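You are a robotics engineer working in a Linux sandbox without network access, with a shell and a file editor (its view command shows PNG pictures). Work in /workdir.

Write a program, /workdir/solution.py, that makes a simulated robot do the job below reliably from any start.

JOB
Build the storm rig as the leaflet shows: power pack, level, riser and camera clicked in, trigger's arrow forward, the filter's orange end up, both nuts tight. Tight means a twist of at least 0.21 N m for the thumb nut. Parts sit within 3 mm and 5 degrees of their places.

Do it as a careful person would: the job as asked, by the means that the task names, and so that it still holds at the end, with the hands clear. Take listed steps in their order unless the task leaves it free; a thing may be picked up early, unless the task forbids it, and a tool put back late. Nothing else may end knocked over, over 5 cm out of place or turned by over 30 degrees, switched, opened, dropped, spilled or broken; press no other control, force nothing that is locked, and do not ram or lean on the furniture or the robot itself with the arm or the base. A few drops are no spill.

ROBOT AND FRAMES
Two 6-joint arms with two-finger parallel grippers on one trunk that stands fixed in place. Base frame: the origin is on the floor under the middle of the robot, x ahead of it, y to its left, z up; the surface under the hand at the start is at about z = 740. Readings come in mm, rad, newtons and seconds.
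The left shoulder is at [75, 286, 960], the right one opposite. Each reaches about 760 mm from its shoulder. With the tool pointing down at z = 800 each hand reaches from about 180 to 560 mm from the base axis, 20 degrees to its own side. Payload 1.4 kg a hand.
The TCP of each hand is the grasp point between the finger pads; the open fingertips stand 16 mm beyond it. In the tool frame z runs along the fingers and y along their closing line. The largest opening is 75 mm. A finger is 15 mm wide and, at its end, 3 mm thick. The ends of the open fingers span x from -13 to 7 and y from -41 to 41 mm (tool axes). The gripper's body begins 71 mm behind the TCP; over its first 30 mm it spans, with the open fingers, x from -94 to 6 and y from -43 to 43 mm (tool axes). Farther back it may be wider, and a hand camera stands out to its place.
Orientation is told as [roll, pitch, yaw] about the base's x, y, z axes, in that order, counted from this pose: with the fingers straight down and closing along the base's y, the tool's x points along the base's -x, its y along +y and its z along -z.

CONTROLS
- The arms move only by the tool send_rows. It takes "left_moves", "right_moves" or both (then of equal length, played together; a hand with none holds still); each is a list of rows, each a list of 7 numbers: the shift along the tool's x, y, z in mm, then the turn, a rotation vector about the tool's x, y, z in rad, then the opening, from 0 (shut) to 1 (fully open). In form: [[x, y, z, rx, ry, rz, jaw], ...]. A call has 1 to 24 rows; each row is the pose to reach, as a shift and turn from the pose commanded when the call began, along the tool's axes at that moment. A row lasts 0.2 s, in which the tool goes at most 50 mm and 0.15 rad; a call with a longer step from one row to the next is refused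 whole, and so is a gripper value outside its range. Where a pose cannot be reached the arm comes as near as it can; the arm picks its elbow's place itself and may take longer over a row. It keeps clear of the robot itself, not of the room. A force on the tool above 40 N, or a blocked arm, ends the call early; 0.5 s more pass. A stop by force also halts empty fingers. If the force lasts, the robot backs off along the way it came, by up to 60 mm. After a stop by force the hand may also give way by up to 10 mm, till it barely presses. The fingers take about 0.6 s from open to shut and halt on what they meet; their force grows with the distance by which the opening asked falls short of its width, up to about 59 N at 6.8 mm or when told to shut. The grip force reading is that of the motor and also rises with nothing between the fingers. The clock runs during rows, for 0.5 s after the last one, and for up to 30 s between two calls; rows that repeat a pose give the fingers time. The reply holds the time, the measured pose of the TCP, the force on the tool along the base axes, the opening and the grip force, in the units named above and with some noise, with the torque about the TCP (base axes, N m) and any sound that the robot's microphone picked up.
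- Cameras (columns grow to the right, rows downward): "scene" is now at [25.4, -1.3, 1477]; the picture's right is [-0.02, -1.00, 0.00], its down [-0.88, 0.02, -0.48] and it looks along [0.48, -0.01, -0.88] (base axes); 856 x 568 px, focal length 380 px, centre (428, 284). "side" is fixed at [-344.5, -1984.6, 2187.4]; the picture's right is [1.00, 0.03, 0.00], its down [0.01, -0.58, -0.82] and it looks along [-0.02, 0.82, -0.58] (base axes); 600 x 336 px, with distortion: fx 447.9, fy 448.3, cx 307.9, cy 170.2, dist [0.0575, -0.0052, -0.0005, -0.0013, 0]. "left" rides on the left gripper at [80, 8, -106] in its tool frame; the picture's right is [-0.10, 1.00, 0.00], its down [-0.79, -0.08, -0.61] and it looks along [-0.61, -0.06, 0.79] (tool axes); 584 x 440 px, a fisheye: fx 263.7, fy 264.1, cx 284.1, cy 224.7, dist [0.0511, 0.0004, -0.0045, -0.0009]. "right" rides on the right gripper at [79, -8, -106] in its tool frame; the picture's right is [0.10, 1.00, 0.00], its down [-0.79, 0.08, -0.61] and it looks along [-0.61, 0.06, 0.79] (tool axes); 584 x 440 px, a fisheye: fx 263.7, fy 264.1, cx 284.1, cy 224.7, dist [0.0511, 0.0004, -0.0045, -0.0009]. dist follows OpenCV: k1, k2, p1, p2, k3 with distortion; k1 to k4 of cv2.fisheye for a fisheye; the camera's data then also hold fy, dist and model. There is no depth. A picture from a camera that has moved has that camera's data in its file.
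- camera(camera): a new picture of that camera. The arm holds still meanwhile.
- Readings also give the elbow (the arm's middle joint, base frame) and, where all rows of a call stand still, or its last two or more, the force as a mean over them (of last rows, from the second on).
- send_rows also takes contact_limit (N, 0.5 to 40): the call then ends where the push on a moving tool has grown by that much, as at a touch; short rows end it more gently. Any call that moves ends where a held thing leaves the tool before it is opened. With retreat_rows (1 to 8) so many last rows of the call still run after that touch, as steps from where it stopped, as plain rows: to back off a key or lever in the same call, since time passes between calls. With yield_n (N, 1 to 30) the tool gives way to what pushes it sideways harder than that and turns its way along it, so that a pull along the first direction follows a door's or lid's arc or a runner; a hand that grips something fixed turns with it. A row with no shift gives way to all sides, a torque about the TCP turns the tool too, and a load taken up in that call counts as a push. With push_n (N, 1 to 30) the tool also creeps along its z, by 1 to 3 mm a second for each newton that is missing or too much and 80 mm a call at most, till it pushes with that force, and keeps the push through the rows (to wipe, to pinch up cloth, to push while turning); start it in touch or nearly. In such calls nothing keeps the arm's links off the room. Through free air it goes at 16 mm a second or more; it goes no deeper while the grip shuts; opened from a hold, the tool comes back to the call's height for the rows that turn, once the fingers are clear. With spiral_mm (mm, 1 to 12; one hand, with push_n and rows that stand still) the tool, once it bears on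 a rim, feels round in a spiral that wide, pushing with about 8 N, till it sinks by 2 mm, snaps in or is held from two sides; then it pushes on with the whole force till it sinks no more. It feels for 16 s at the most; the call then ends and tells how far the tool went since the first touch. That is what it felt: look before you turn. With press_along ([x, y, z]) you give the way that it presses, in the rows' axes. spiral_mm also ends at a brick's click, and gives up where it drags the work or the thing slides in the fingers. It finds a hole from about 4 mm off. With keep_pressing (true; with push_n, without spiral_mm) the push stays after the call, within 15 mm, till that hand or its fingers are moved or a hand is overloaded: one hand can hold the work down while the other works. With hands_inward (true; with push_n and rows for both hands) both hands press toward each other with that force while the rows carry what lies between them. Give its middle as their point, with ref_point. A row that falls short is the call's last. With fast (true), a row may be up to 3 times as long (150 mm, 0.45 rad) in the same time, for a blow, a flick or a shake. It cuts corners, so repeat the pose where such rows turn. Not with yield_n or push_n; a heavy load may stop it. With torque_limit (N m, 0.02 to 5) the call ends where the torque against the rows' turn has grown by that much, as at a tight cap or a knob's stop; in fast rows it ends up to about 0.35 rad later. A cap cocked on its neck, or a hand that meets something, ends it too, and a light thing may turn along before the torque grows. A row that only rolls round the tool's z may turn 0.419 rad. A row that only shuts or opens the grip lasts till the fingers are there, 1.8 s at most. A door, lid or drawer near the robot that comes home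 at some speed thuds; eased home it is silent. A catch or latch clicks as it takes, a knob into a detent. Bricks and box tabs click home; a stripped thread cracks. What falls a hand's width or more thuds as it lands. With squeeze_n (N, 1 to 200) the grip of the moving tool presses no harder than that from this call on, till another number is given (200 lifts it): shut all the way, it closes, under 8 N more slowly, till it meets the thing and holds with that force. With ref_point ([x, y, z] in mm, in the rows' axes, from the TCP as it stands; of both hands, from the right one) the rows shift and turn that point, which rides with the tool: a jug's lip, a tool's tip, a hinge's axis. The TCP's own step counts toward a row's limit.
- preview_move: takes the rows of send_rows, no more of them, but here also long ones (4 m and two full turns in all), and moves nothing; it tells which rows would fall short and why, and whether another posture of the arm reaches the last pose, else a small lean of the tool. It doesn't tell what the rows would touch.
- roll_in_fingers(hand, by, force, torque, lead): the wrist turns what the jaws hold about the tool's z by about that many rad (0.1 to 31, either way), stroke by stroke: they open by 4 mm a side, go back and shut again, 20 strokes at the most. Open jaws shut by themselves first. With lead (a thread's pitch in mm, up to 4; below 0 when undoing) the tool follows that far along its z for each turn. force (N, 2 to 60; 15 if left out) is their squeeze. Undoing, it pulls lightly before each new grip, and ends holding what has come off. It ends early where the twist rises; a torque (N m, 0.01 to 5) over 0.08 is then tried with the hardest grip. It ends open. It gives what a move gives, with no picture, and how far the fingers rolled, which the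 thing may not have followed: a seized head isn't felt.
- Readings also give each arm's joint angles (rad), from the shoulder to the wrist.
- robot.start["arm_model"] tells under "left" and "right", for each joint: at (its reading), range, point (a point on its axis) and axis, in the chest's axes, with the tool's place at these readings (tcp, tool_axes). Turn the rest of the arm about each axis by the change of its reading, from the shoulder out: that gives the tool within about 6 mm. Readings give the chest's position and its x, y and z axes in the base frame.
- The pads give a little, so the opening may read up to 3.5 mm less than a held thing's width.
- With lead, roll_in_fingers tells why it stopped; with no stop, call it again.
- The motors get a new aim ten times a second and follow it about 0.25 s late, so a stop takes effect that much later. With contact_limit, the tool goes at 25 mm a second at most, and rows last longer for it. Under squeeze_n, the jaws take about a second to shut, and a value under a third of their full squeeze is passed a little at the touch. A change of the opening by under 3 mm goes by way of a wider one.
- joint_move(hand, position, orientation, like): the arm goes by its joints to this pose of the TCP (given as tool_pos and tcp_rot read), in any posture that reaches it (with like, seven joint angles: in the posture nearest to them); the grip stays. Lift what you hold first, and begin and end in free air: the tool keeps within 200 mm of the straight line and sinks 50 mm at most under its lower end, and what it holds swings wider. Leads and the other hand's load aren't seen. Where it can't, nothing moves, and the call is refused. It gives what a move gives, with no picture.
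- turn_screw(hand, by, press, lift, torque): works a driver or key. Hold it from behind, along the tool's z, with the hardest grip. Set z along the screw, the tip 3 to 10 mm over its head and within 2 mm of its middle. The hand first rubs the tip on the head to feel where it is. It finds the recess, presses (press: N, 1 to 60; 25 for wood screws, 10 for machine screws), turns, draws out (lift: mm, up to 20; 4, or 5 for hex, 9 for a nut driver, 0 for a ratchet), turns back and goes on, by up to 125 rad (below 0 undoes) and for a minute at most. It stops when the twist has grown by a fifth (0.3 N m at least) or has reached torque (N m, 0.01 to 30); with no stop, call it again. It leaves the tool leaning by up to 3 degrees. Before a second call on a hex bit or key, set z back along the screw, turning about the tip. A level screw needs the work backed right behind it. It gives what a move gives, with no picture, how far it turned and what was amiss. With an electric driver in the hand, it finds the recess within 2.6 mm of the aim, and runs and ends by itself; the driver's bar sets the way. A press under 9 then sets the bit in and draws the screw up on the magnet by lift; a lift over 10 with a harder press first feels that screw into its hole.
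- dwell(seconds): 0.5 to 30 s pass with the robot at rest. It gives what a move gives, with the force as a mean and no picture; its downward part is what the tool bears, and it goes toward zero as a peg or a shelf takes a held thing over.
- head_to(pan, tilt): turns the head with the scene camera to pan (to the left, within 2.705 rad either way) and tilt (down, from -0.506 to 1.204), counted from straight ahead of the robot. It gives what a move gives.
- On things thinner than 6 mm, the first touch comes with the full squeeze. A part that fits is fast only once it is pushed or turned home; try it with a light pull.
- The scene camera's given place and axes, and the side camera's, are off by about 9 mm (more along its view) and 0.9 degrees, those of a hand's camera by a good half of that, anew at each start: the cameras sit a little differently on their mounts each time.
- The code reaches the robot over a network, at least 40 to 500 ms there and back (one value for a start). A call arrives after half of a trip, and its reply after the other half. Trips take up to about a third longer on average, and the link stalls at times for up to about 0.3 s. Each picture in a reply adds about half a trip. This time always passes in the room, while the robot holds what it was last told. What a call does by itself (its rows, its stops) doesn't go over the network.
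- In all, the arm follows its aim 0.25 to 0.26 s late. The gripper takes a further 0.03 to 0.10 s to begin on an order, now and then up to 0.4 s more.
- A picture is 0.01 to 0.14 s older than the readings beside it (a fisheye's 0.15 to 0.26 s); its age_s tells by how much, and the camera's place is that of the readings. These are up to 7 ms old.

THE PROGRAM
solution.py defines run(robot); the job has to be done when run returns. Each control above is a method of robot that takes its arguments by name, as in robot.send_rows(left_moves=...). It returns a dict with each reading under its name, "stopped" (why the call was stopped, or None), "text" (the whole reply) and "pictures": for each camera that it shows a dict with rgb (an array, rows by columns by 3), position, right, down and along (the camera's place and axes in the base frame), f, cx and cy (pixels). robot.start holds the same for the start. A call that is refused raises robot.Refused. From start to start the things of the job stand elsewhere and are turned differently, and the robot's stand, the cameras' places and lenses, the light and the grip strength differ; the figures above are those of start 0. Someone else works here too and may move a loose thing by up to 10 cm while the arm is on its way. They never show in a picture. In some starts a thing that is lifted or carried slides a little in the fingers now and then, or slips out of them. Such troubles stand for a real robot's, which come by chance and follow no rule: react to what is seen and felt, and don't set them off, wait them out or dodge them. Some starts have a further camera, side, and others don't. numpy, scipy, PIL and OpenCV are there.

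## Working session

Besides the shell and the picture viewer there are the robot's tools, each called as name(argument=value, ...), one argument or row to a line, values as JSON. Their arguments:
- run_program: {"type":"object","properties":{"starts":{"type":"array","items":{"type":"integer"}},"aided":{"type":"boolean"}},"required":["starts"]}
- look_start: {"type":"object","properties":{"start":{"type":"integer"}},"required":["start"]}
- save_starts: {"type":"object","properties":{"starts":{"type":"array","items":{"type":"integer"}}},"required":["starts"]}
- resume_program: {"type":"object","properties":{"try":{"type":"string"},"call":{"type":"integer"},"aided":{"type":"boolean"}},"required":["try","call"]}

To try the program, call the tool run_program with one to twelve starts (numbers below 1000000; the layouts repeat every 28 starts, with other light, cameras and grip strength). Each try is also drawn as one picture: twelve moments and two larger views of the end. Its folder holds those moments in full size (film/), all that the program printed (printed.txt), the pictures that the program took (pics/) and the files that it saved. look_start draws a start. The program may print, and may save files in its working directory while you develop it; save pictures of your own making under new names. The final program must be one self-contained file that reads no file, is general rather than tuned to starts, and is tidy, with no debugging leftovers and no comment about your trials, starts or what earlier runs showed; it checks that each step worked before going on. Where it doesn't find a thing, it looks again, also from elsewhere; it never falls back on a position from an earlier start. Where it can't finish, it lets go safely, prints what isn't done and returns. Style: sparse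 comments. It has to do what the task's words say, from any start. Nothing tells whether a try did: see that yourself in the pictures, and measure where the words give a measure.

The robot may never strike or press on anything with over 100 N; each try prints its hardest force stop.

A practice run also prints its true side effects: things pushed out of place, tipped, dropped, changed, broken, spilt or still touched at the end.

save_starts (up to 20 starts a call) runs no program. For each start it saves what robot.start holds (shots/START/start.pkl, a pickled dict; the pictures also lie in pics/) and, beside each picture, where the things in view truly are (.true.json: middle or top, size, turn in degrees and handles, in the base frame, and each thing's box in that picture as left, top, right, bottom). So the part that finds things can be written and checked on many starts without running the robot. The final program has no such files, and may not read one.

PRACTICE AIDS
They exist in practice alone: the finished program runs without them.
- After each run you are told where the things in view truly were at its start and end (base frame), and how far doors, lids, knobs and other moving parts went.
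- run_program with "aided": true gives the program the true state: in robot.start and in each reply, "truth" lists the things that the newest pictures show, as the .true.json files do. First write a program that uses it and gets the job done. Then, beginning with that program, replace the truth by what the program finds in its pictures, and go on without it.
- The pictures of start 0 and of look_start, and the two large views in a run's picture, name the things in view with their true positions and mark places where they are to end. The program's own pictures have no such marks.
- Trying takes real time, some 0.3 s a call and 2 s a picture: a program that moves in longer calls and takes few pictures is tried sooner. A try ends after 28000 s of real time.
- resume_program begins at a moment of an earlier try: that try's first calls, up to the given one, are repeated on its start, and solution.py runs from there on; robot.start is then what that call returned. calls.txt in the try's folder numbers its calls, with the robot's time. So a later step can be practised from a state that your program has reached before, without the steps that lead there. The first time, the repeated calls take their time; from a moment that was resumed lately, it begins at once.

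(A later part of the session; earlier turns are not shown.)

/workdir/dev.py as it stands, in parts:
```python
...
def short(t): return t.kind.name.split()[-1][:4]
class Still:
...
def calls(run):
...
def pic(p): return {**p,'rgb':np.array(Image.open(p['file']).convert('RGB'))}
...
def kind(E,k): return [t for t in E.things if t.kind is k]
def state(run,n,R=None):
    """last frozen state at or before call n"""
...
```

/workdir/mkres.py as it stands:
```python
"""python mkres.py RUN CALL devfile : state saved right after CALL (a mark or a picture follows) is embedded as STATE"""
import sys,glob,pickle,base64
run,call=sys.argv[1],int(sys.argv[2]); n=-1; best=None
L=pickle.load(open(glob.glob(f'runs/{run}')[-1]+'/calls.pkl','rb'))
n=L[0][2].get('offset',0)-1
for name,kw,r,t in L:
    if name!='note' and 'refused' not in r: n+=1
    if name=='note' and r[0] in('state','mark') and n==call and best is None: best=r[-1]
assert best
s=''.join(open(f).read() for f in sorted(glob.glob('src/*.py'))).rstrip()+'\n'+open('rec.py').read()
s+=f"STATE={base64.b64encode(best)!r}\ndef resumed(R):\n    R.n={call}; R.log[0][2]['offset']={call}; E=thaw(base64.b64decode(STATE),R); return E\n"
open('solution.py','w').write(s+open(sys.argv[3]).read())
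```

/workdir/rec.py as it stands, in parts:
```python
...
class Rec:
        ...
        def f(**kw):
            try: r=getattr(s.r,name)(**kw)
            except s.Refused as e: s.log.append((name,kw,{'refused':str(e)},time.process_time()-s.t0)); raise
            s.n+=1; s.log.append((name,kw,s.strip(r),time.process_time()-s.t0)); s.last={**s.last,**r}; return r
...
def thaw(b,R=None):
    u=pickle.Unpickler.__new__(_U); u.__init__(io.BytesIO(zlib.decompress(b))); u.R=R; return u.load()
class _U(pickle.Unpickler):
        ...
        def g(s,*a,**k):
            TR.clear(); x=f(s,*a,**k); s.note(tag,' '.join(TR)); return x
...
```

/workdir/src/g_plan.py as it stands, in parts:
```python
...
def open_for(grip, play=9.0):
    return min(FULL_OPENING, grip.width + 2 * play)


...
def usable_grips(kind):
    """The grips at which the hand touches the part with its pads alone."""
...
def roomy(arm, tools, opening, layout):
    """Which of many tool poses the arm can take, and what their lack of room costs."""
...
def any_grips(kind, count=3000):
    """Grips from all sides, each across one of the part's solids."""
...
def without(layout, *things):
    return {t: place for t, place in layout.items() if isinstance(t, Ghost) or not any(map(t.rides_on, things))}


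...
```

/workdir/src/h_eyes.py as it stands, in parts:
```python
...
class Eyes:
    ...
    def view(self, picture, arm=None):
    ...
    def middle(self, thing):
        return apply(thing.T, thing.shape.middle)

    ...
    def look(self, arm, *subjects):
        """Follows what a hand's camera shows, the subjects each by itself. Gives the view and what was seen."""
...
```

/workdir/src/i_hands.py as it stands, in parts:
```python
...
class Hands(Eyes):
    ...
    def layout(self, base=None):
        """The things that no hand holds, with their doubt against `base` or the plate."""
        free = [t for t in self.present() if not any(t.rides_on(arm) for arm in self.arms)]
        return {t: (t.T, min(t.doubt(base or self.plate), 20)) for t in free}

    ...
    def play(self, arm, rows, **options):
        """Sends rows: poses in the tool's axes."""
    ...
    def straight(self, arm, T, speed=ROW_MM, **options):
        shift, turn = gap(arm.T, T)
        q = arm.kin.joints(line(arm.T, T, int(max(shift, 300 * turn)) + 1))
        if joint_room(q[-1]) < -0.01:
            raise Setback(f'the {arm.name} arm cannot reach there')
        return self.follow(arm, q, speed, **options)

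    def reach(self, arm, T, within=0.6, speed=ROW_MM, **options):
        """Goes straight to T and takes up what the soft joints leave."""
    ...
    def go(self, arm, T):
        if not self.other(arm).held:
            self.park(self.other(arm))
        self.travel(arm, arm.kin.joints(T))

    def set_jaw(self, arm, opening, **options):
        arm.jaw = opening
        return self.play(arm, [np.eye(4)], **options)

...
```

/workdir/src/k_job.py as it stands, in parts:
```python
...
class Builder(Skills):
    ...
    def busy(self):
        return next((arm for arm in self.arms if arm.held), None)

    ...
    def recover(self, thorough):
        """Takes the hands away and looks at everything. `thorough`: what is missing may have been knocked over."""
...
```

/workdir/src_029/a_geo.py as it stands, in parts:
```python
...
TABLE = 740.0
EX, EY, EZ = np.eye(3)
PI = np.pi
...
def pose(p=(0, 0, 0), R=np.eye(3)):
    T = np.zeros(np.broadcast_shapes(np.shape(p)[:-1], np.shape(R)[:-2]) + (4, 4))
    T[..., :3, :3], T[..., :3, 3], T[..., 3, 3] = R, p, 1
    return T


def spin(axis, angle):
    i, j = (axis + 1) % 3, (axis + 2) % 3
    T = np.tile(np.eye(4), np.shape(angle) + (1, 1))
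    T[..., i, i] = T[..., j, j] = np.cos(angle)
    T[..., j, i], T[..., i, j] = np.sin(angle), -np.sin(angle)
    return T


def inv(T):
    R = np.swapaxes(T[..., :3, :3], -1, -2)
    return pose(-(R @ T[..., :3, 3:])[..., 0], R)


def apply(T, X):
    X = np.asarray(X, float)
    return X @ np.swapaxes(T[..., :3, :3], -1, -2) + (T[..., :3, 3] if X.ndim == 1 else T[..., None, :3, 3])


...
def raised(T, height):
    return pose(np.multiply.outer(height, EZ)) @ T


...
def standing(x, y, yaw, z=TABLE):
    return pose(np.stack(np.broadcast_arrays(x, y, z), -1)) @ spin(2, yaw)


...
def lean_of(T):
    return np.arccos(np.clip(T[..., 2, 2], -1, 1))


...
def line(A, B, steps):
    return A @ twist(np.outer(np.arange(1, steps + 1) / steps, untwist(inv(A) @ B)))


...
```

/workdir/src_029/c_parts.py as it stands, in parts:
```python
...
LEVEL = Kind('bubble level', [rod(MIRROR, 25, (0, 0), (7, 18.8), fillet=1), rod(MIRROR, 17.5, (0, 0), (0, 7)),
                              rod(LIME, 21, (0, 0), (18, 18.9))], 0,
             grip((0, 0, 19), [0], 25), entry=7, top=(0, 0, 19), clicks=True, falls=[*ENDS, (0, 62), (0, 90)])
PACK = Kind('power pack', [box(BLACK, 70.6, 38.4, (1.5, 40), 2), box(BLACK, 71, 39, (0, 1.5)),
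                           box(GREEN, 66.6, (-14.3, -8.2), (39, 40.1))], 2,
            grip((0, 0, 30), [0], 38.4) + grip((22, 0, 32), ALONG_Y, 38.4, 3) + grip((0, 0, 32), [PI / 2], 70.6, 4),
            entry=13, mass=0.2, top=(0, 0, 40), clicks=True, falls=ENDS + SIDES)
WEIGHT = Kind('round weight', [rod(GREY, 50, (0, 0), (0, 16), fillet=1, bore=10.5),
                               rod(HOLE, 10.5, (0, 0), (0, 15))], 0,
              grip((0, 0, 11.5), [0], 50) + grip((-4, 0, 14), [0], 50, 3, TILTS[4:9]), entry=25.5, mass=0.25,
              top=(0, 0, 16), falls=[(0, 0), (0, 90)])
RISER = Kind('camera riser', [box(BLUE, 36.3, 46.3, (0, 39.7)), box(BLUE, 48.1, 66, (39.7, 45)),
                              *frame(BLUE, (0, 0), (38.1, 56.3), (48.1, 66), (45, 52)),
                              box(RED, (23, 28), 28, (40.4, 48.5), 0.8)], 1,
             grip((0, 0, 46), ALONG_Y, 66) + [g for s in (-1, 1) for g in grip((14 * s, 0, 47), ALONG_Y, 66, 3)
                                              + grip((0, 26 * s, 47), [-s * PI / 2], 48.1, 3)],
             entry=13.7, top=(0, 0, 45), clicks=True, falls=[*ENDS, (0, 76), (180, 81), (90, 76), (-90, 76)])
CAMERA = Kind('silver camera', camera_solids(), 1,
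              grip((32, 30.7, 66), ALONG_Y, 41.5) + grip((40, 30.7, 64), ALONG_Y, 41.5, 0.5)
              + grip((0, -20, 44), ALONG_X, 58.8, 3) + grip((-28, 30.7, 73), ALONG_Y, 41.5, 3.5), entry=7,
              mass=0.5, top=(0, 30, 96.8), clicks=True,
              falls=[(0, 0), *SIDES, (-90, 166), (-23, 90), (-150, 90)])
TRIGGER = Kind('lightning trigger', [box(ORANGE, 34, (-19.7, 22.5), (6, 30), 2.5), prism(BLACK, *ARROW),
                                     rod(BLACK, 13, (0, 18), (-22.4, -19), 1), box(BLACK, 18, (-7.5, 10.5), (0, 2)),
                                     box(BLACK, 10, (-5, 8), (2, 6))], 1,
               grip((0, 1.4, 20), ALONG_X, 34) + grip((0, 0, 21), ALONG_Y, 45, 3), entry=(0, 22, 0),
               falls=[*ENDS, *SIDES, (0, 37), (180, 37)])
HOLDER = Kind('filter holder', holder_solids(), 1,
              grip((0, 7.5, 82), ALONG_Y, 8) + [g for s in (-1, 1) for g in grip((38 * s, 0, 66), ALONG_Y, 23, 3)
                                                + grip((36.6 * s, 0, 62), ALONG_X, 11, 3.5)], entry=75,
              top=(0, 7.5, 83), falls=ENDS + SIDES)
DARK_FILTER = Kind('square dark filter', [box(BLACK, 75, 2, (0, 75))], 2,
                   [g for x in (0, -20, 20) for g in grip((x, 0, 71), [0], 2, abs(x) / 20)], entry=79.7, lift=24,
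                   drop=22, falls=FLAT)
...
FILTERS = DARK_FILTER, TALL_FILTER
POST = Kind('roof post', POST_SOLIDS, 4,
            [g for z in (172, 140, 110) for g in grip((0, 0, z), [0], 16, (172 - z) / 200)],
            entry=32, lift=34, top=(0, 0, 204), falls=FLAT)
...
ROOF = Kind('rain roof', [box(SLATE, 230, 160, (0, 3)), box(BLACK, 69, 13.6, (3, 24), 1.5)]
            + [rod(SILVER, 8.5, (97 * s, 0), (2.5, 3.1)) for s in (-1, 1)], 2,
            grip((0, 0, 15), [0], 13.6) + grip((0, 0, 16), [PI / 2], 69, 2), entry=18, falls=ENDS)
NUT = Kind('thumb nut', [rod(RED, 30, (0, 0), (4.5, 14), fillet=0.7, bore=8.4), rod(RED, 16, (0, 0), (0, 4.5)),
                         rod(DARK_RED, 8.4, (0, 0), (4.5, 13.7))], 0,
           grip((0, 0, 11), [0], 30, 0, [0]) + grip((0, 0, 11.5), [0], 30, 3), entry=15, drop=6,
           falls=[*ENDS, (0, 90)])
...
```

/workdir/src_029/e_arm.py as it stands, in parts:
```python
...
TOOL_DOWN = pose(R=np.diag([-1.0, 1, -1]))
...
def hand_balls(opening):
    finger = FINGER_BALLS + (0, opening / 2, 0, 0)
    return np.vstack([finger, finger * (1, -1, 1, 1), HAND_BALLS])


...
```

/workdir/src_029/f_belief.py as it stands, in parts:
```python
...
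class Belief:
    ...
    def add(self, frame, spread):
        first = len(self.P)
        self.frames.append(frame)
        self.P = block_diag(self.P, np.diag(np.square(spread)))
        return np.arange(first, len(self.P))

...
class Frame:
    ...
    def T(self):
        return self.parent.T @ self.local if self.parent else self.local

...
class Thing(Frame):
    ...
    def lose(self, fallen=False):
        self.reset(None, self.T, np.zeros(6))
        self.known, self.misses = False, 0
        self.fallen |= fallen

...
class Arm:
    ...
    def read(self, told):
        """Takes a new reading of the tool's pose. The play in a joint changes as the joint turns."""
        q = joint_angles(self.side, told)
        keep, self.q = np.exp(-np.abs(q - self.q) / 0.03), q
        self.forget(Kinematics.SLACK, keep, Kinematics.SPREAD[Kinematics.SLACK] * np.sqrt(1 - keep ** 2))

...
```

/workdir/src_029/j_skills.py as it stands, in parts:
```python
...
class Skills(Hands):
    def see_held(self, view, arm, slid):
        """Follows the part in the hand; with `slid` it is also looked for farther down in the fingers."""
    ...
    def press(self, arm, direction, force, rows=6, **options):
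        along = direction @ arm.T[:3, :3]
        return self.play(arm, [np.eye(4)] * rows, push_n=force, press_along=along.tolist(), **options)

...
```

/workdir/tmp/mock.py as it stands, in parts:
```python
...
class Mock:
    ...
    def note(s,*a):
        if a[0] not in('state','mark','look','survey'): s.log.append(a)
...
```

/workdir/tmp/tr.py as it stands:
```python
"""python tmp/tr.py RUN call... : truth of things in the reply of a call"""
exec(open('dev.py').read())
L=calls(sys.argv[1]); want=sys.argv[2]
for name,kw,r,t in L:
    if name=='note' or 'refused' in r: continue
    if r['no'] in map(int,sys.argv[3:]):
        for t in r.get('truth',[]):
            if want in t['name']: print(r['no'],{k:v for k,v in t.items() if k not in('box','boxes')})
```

View /workdir/tmp/m.png

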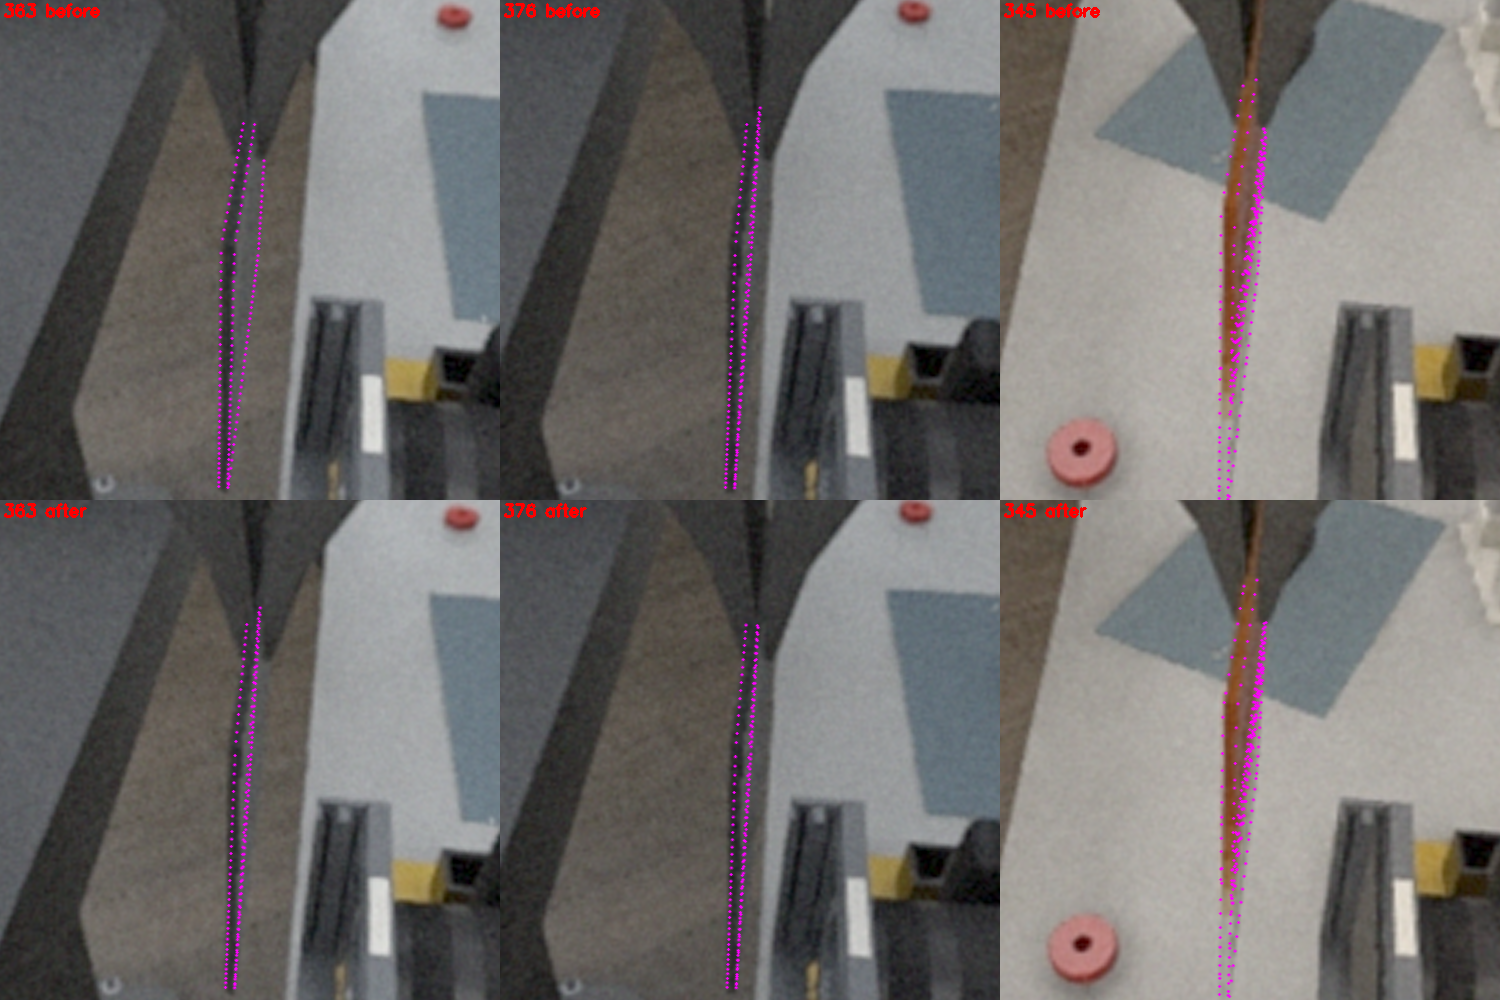

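```bash
cd /workdir && cat > tmp/t10c.py <<'EOF'
exec(open('dev.py').read())
for s in (10,0,1,4,5,6,7,8,9,14,19):
    L=calls(f'029_start{s}'); st=None; done=set(); want=None
    for i,(name,kw,r,t) in enumerate(L):
        if name=='note':
            if r[0]=='state': st=r[1]
            if want and r[0] in('lowered','spiral'): print('',r[0],r[1].round(1),end='')
            if r[0]=='left' or r[0]=='PRINT': want=None
        elif name=='camera' and kw['camera']!='scene' and 'refused' not in r:
            E=thaw(st,Still(None)); a=E.busy()
            if a and a.held.kind in FILTERS and a.held not in done and a.held.kind not in done:
                done.add(a.held.kind); p=pic(r['pictures'][a.name]); E.picture=lambda _=None:E.view(p,a); v,_=E.look(a); T=a.held.T; E.see_held(v,a,True); want=1
                print('\n',s,a.held.kind.name[:4],TR[-1],'bottom corners moved',(apply(inv(T)@a.held.T,[[-37,0,0],[37,0,0]])-[[-37,0,0],[37,0,0]]).T[[1,0,2]].round(1).tolist(),end='')
EOF
python tmp/t10c.py | cut -c1-220; echo; cat tmp/a.txt tmp/b.txt
```

```text
 10 squa filt0.71/46 bottom corners moved [[0.1, 4.1], [0.4, 0.3], [-0.1, 0.3]] lowered [ 0.5  0.4 78.5] spiral [ 0.1  0.9 77.9] lowered [-0.1 -0.2 79.1] spiral [-0.9 -0.  78. ] lowered [-0.8  0.6 79. ] spiral [-1.9  1. 
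 0 squa filt0.84/0 bottom corners moved [[-0.1, 0.2], [0.4, 0.4], [0.2, 0.3]] lowered [-0.3  0.7 19.5]
 0 tall filt0.83/3 bottom corners moved [[0.3, 1.2], [-0.4, -0.5], [0.0, -0.1]] lowered [-0.5 -1.1 -0.8]
 1 squa filt0.80/0 bottom corners moved [[0.1, -0.0], [0.9, 0.9], [-0.4, 0.0]] lowered [ 0.3  0.2 19.5]
 1 tall filt0.83/0 bottom corners moved [[0.4, 0.6], [0.2, 0.2], [0.1, 0.1]] lowered [-0.3 -1.  -0.2]
 4 squa filt0.74/1 bottom corners moved [[-0.2, 0.3], [-0.5, -0.5], [-0.4, -0.4]] lowered [ 0.4 -0.1 74.5] spiral [-1.3 -0.5 15.2]
 4 tall filt0.73/4 bottom corners moved [[-0.4, 1.0], [-0.1, -0.1], [-0.0, 0.0]] lowered [ 0.3 -1.3 -0.8]
 5 squa filt0.81/2 bottom corners moved [[0.1, 0.4], [1.9, 1.9], [0.1, 0.9]] lowered [-0.9  0.7 75.1] spiral [-0.   0.6 15.9]
 5 tall filt0.84/1 bottom corners moved [[0.0, 0.3], [-1.0, -1.0], [-0.3, -0.5]] lowered [ 0.5 -0.4 -0.6]
 6 squa filt0.85/1 bottom corners moved [[-0.1, 0.4], [1.3, 1.3], [-0.1, 0.6]] lowered [-0.2  0.5 22.3]
 6 tall filt0.83/3 bottom corners moved [[0.0, 0.9], [-0.5, -0.5], [0.0, -0.1]] lowered [ 0.7 -0.2  0.1]
 7 squa filt0.83/1 bottom corners moved [[-0.1, 0.3], [1.1, 1.1], [0.2, 0.6]] lowered [ 0.3 -0.4 19.9]
 7 tall filt0.68/4 bottom corners moved [[0.5, 1.7], [-0.0, -0.0], [0.1, 0.1]] lowered [-0.8 -1.4 -0.1]
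 8 squa filt0.83/1 bottom corners moved [[0.1, 0.5], [-0.1, -0.1], [0.2, 0.2]] lowered [-0.3 -0.4 19.9]
 8 tall filt0.90/1 bottom corners moved [[0.7, 0.8], [-0.0, -0.0], [0.1, 0.1]] lowered [ 0.1 -0.7 -1.3]
 9 squa filt0.68/1 bottom corners moved [[-0.0, 0.2], [1.6, 1.6], [-0.2, 0.6]] lowered [ 0.  -0.1 20.2]
 9 tall filt0.62/0 bottom corners moved [[-0.1, 0.1], [-0.6, -0.6], [0.0, -0.2]] lowered [ 0.  -0.5 -0.8]
 14 squa filt0.87/1 bottom corners moved [[-0.1, 0.2], [0.8, 0.8], [0.4, 0.5]] lowered [-0.3 -0.8 20.8]
 14 tall filt0.77/13 bottom corners moved [[1.9, 1.4], [-0.0, -0.0], [0.1, 0.0]] lowered [-0.4  0.9 79.4] spiral [ 1.9  2.1 78.3] lowered [ 0.1 -0.7  0.2]
 19 squa filt0.85/1 bottom corners moved [[0.2, 0.6], [0.2, 0.2], [0.1, 0.2]] lowered [ 0.3  0.5 19.3]
 19 tall filt0.89/1 bottom corners moved [[0.4, 0.8], [-0.2, -0.2], [0.2, 0.1]] lowered [ 1.2  0.  -0.7]

NUT 1 180 s0 L13 [ 292. -411.] FAIL !there is no way to bring a thumb  !there is no way to bring a thumb  ~nut ~nut !there is no way to bring a thumb  21s
NUT 1 180 s1 L8 [514.  61.] FAIL !there is no way to bring a thumb  ~nut !there is no free way for the righ ~nut !there is no free way for the righ 32s
NUT 2 90 s0 L23 [ 263. -111.] FAIL !there is no way to bring a thumb  !there is no way to bring a thumb  !there is no way to bring a thumb  8s
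NUT 2 90 s1 L12 [ 367. -355.] FAIL !there is no way to bring a thumb  !there is no way to bring a thumb  !there is no way to bring a thumb  21s
LEVEL 1 180 s0 L13 [ 356. -541.] FAIL !there is no way to bring a bubble !there is no way to bring a bubble !there is no way to bring a bubble 48s
LEVEL 1 180 s1 L8 [250. -31.] FAIL ~rise !there is no way to bring a bubble ~came ~came !there is no way to bring a bubble !there is no way to bring a bubble 43s
LEVEL 2 62 s0 L23 [ 321. -234.] ok ~came r50[4] 10s
LEVEL 2 62 s1 L12 [ 293. -283.] FAIL !there is no way to bring a bubble !there is no way to bring a bubble !there is no way to bring a bubble 16s
LEVEL 3 90 s0 L22 [ 534. -287.] FAIL !there is no way to bring a bubble ~came ~weig ~came ~came ~came ~came !there is no way to bring a bubble ~came !there is no way to bring a bubble 95s
LEVEL 3 90 s1 L15 [424. 458.] FAIL !there is no way to bring a bubble !there is no way to bring a bubble !there is no way to bring a bubble 15s
POST 0 90 s0 L23 [449. 190.] FAIL ~roofX !there is no way to bring a roof p ~roof !there is no way to bring a roof p !there is no way to bring a roof p 64s
PACK 1 180 s0 L13 [ 619. -382.] FAIL ~came ~came ~came ~came ~came ~came ~came ~came ~came !the power pack cannot be gripped  ~came ~came ~came ~came ~came ~came ~came ~came ~came !the po 298s
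PACK 2 90 s0 L23 [ 399. -181.] FAIL !there is no way to bring a power  !there is no way to bring a power  !there is no way to bring a power  17s
PACK 3 90 s0 L22 [ 289. -223.] ok r50[2] 1s
PACK 4 90 s0 L20 [544. -49.] FAIL !there is no way to bring a power  !there is no way to bring a power  !there is no way to bring a power  7s
PACK 5 90 s0 L18 [ 543. -237.] FAIL !there is no way to bring a power  !there is no way to bring a power  !there is no way to bring a power  5s
ROOF 1 180 s0 L13 [393. 194.] FAIL !there is no way to bring a rain r !there is no way to bring a rain r !there is no way to bring a rain r 11s
TRIGGER 1 180 s0 L13 [ 372. -387.] FAIL ~hold ~nut !there is no way to bring a lightn ~nut !there is no way to bring a lightn !there is no way to bring a lightn 66s
```

```bash
cd /workdir
python tmp/tr.py 029_start4 roof 470 480 | grep rain| cut -c1-200; cat > tmp/g1.py <<'EOF'
exec(open('dev.py').read())
for K in (NUT,LEVEL,WEIGHT,PACK,TRIGGER,RISER,HOLDER,CAMERA,POST,ROOF):
    t0=time.time(); G=usable_grips(K)+any_grips(K); t1=time.time()-t0
    room=np.array([[(apply(rest@K.twins@g.T,(b:=hand_balls(open_for(g,6)))[:,:3])[...,2]-b[:,3]).min(1).max() for g in G] for rest in K.rests])
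    print(K.name,len(G),f'{t1:.1f}s',[round(np.degrees(lean_of(r))) for r in K.rests],(room>2).sum(1))
    print(np.minimum(room[:,None],room[None]).max(2).round().astype(int))
EOF
python tmp/g1.py
```

```text
470 {'name': 'rain roof', 'centre': [278.0, 185.0, 752.0], 'size': [230.0, 160.0, 24.0], 'yaw': -161.0, 'tilt': 180, 'foot_top_z': [740.0, 764.0]}
thumb nut 1557 1.0s [0, 180, 90] [124   0 710]
[[  5 -42   3]
 [-42   1  -1]
 [  3  -1  25]]
bubble level 967 1.0s [0, 180, 62, 90] [176  21 331 219]
[[ 11 -41   8   2]
 [-41   3 -34  -2]
 [  8 -34  10  10]
 [  2  -2  10  16]]
round weight 2829 1.0s [0, 90] [ 166 1858]
[[ 8  5]
 [ 5 48]]
power pack 979 0.8s [0, 180, 90, 90, 90, 90] [124 271 500 500   4   4]
[[ 31 -84  27  27   8   8]
 [-84  32  31  31 -31 -31]
 [ 27  31  63  63 -27 -27]
 [ 27  31  63  63 -27 -27]
 [  8 -31 -27 -27  10  10]
 [  8 -31 -27 -27  10  10]]
lightning trigger 955 1.1s [0, 180, 90, 90, 90, 90, 37, 37] [208 111  46  65 186 188 108 106]
[[ 21 -35  19   5  12  13  20  13]
 [-35  15  -2  12   8  12 -35 -35]
 [ 19  -2  25 -31  21  20  24 -28]
 [  5  12 -31  25  21  13 -31  20]
 [ 12   8  21  21  33 -31   6   8]
 [ 13  12  20  13 -31  36   7   7]
 [ 20 -35  24 -31   6   7  30  11]
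 [ 13 -35 -28  20   8   7  11  23]]
camera riser 1008 1.2s [0, 180, 76, 81, 76, 76] [284 155 158 165  62  59]
[[ 44 -79  40  37  38  38]
 [-79  43  15   2  11   4]
 [ 40  15  44 -19 -10 -10]
 [ 37   2 -19  41 -12 -12]
 [ 38  11 -10 -12  55 -10]
 [ 38   4 -10 -12 -10  56]]
filter holder 436 1.1s [0, 180, 90, 90, 90, 90] [184 123 151 132  50  30]
[[ 74 -44  65  59  13  14]
 [-44  75  60  51  13  13]
 [ 65  60  75 -42  14  14]
 [ 59  51 -42  75  13  14]
 [ 13  13  14  13  14 -36]
 [ 14  13  14  14 -36  14]]
silver camera 138 1.2s [0, 90, 90, 90, 90, 166, 90, 90] [ 77  33  77  16 117  29  23  73]
[[ 78  67  61  56  32 -28  67  57]
 [ 67 111  12  56  32  55  96  12]
 [ 61  12 114  56  32  66  12 102]
 [ 56  56  56  56 -30  56  51  48]
 [ 32  32  32 -30  55  35  32  35]
 [-28  55  66  56  35  78  22  66]
 [ 67  96  12  51  32  22  96  29]
 [ 57  12 102  48  35  66  29 102]]
roof post 1391 0.8s [90] [289]
[[8]]
rain roof 301 0.6s [0, 180] [20  0]
[[ 10 -45]
 [-45 -24]]
```

```bash
cd /workdir && tail -4 runs/029_start10/calls.txt | cut -c1-160; python show.py 029_start10 1 | tail -12 | cut -c1-200; python - <<'EOF'
exec(open('dev.py').read())
L=calls('029_start10'); rs=[r for n,kw,r,t in L if n=='camera']
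for r in rs[-3:]: print(r['no'],list(r['pictures']),[{k:v for k,v in t.items() if k not in('box','boxes')} for t in r['truth'] if 'filter' in t['name']])
E=state('029_start10',rs[-1]['no']); print(E.table,[(short(t),t.known,t.T[:3,3].round()) for t in E.things]); print([a.q for a in E.arms])
EOF
cat tmp/x_smoke.py
```

```text
883 2095.0 s send_rows
884 2097.1 s send_rows
885 2097.3 s camera
886 2101.7 s send_rows
878 look stan0.79/1 nut0.88/0 filt0.88/0
878 aimed [0.2 -0.5 21.9]
879 r 10 {'contact_limit': 6} [461.8 -526.8 841.1] F [-2. 2. -0.] w 0.9 stopped in row 7 (right hand): touch
879 lowered [0.9 1. 12.5]
880 spiral [4. 0.9 10.4]
882 look stan0.75/11 nut0.88/1 filt0.85/2
882 seen [3.1 2.7 11.2]
885 look stan0.61/4 nut0.86/0 !filt0.26/12 filt0.83/1
885 left [0. 0. 0.] [] False
885 PRINT Setback: the square dark filter is not home.
885 PRINT Stopped: too many setbacks.
886 PRINT Not done: square dark filter, tall graduated filter, roof post, roof post, rain roof, thumb nut, thumb nut.
878 ['right'] [{'name': 'filter holder', 'centre': [264.0, -177.0, 838.0], 'size': [84.0, 23.0, 83.0], 'yaw': -90.0, 'tilt': 0, 'foot_top_z': [796.0, 879.0]}, {'name': 'square dark filter', 'centre': [459.0, -529.0, 811.0], 'size': [75.0, 2.0, 75.0], 'yaw': -95.0, 'tilt': 2, 'foot_top_z': [772.0, 849.0]}, {'name': 'tall graduated filter', 'centre': [505.0, -530.0, 795.0], 'size': [75.0, 2.0, 100.0], 'yaw': -90.0, 'tilt': 2, 'foot_top_z': [745.0, 845.0]}]
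882 ['right'] [{'name': 'filter holder', 'centre': [264.0, -177.0, 838.0], 'size': [84.0, 23.0, 83.0], 'yaw': -90.0, 'tilt': 0, 'foot_top_z': [796.0, 879.0]}, {'name': 'square dark filter', 'centre': [461.0, -530.0, 800.0], 'size': [75.0, 2.0, 75.0], 'yaw': -95.0, 'tilt': 3, 'foot_top_z': [763.0, 838.0]}, {'name': 'tall graduated filter', 'centre': [505.0, -530.0, 795.0], 'size': [75.0, 2.0, 100.0], 'yaw': -90.0, 'tilt': 2, 'foot_top_z': [745.0, 845.0]}]
885 ['right'] [{'name': 'filter holder', 'centre': [264.0, -177.0, 838.0], 'size': [84.0, 23.0, 83.0], 'yaw': -90.0, 'tilt': 0, 'foot_top_z': [796.0, 879.0]}, {'name': 'square dark filter', 'centre': [415.0, -535.0, 744.0], 'size': [75.0, 2.0, 75.0], 'yaw': -83.0, 'tilt': 94, 'foot_top_z': [740.0, 747.0]}, {'name': 'tall graduated filter', 'centre': [505.0, -530.0, 795.0], 'size': [75.0, 2.0, 100.0], 'yaw': -90.0, 'tilt': 2, 'foot_top_z': [745.0, 845.0]}]
[[ 240. -752.]
 [ 920.  440.]] [('plat', True, array([ 340., -181.,  740.])), ('roof', True, array([408.,  99., 740.])), ('leaf', True, array([ 727., -142.,  740.])), ('rise', True, array([ 332., -181.,  749.])), ('nut', True, array([359., 333., 740.])), ('nut', True, array([ 373., -676.,  740.])), ('leve', True, array([ 276., -269.,  749.])), ('trig', True, array([ 349., -180.,  886.])), ('stan', True, array([ 477., -535.,  740.])), ('came', True, array([ 315., -180.,  794.])), ('stan', True, array([547., 231., 740.])), ('pack', True, array([ 398., -180.,  748.])), ('weig', True, array([392., -89., 748.])), ('weig', True, array([ 392., -273.,  749.])), ('hold', True, array([ 257., -181.,  796.])), ('filt', True, array([ 457., -535.,  745.])), ('filt', True, array([ 498., -533.,  746.])), ('post', True, array([548., 266., 745.])), ('post', True, array([548., 196., 745.]))]
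[array([-1.51, -0.11,  1.8 ,  1.3 ,  1.57, -0.01]), array([-0.51,  0.74,  1.18,  1.15,  1.78,  1.17])]
def main(R):
    E=Builder(R); E.swing_clear(); E.persist(E.tour); E.persist(E.place_plate)
    for step in range(3): E.persist(E.do_step,step); E.done+=1
    E.leave()
```

```bash
cd /workdir && cat > tmp/x_flat.py <<'EOF'
def tr(R,E,tag):
    r=R.camera(camera='right'); R.note(tag,[(t['centre'],t['yaw'],t['tilt'],t['foot_top_z']) for t in r['truth'] if 'dark' in t['name']],E.arms[1].T[:3,3],E.arms[1].opening)
def main(R):
    E=resumed(R); f=[t for t in E.things if t.kind is DARK_FILTER][0]; arm=E.arms[1]; f.lose(fallen=True); E.attempt=None
    E.recover(False); R.note('pose',f.known,E.middle(f),np.degrees(lean_of(f.T)))
    for force in (5,10,15):
        def tool():
            c=E.middle(f); return standing(c[0],c[1],np.arctan2(f.T[1,0],f.T[0,0])+k*PI/2,TABLE+16)@TOOL_DOWN
        best=[]
        for k in (1,3):
            i,c=roomy(arm,raised(tool(),np.array([6,50])),75,without(E.layout(),f)); best.append((c.sum()+100*(2-len(i)),k))
        k=min(best)[1]; arm.jaw=75; E.go(arm,raised(tool(),50)); E.look(arm,f); E.reach(arm,raised(tool(),14),1.5,8); E.look(arm,f)
        A=pose((0,37.5,16)); T=tool()@pose((0,3,0))@A@spin(0,0.07)@inv(A)
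        R.note('tips',apply(T,[[0,37.5,16],[0,-37.5,16]]))
        E.reach(arm,raised(T,6),.9,4); E.straight(arm,raised(T,-4),2,contact_limit=3); tr(R,E,'down')
        E.play(arm,line(np.eye(4),pose((0,-8,0)),8),push_n=2); tr(R,E,'pushed')
        E.play(arm,A@spin(0,-np.linspace(0.01,0.09,9))@inv(A),push_n=force); tr(R,E,'rolled')
        E.press(arm,-EZ,force); tr(R,E,'pressed')
        E.set_jaw(arm,0,squeeze_n=15); E.play(arm,[np.eye(4)]*4); tr(R,E,'shut')
        E.reach(arm,raised(arm.T,25),4,5); tr(R,E,'lifted')
        if arm.opening>60:
            E.reach(arm,raised(arm.T,-20)@pose((0,0,0)),3,5); E.reach(arm,pose((-40,30,0))@arm.T,3,5)
        E.set_jaw(arm,75); E.reach(arm,raised(arm.T,30),4,10); tr(R,E,'left')
        f.haunts=[f.T]; f.lose(fallen=True); E.recover(False); R.note('pose',f.known,E.middle(f),np.degrees(lean_of(f.T)))
EOF
python tmp/lint.py; python mkres.py 029_start10 884 tmp/x_flat.py
```

```text
arity passed.add((a, b))
unused: ['EX', 'EY', 'measure']
long lines: 13 164
```

resume_program(
  try="029_start10",
  call=884,
  aided=true,
)

```text
start 10: the program ran to its end; ended at 2146 s after 18 calls; force stops 2, the hardest at 45 N; side effects: rig grad is still touched; picture: runs/030_start10/film.png
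truly, at the start (base frame, mm): ground plate middle [450.0, -172.0, 760.0], turned -90.0 degrees; lightning trigger middle [637.0, -494.0, 755.0], turned -112.0 degrees; filter holder middle [591.0, -399.0, 781.0], turned -132.0 degrees; square dark filter middle [464.0, -530.0, 782.0], turned -90.0 degrees; tall graduated filter middle [505.0, -530.0, 795.0], turned -90.0 degrees; round weight middle [614.0, -18.0, 748.0], turned -15.0 degrees; round weight middle [626.0, -125.0, 748.0], turned 110.0 degrees; roof post middle [555.0, 270.0, 847.0], turned -90.0 degrees; roof post middle [555.0, 200.0, 847.0], turned -90.0 degrees; rain roof middle [416.0, 103.0, 752.0], turned -88.0 degrees; camera riser middle [318.0, -539.0, 766.0], turned 9.0 degrees; power pack middle [599.0, -221.0, 760.0], turned -104.0 degrees; bubble level middle [258.0, -9.0, 750.0], turned 87.0 degrees; silver camera middle [372.0, -394.0, 788.0], turned 128.0 degrees; thumb nut middle [310.0, -212.0, 747.0], turned -13.0 degrees; thumb nut middle [282.0, -145.0, 747.0], turned -145.0 degrees
truly, at the end (base frame, mm): ground plate middle [348.0, -177.0, 760.0], turned -90.0 degrees; lightning trigger middle [355.0, -177.0, 901.0], turned -94.0 degrees; filter holder middle [264.0, -177.0, 838.0], turned -90.0 degrees; square dark filter middle [415.0, -535.0, 744.0], turned -83.0 degrees; tall graduated filter middle [511.0, -527.0, 797.0], turned -90.0 degrees; round weight middle [399.0, -270.0, 757.0], turned -40.0 degrees; round weight middle [400.0, -85.0, 757.0], turned 128.0 degrees; roof post middle [555.0, 270.0, 847.0], turned -90.0 degrees; roof post middle [555.0, 200.0, 847.0], turned -90.0 degrees; rain roof middle [416.0, 103.0, 752.0], turned -88.0 degrees; camera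 riser middle [340.0, -179.0, 775.0], turned -90.0 degrees; power pack middle [406.0, -177.0, 769.0], turned 90.0 degrees; bubble level middle [284.0, -266.0, 759.0], turned -176.0 degrees; silver camera middle [322.0, -177.0, 843.0], turned -90.0 degrees; thumb nut middle [381.0, -670.0, 747.0], turned 47.0 degrees; thumb nut middle [366.0, 337.0, 747.0], turned -125.0 degrees
cpu 14 calls 902 ["('CRASH', ('the right hand met something on its way',))"]
```

```bash
cd /workdir && ls && wc -l src/*.py
```

```text
dev.py
kin.py
mk.py
mkres.py
mv0.py
pics
rec.py
runs
shots
show.py
solution.py
src
src_026
src_029
start0
tmp
vis.py
   115 src/a_geo.py
   201 src/b_shape.py
   159 src/c_parts.py
   282 src/d_view.py
   119 src/e_arm.py
   134 src/f_belief.py
   472 src/g_plan.py
   389 src/h_eyes.py
   133 src/i_hands.py
   356 src/j_skills.py
   382 src/k_job.py
  2742 total
```

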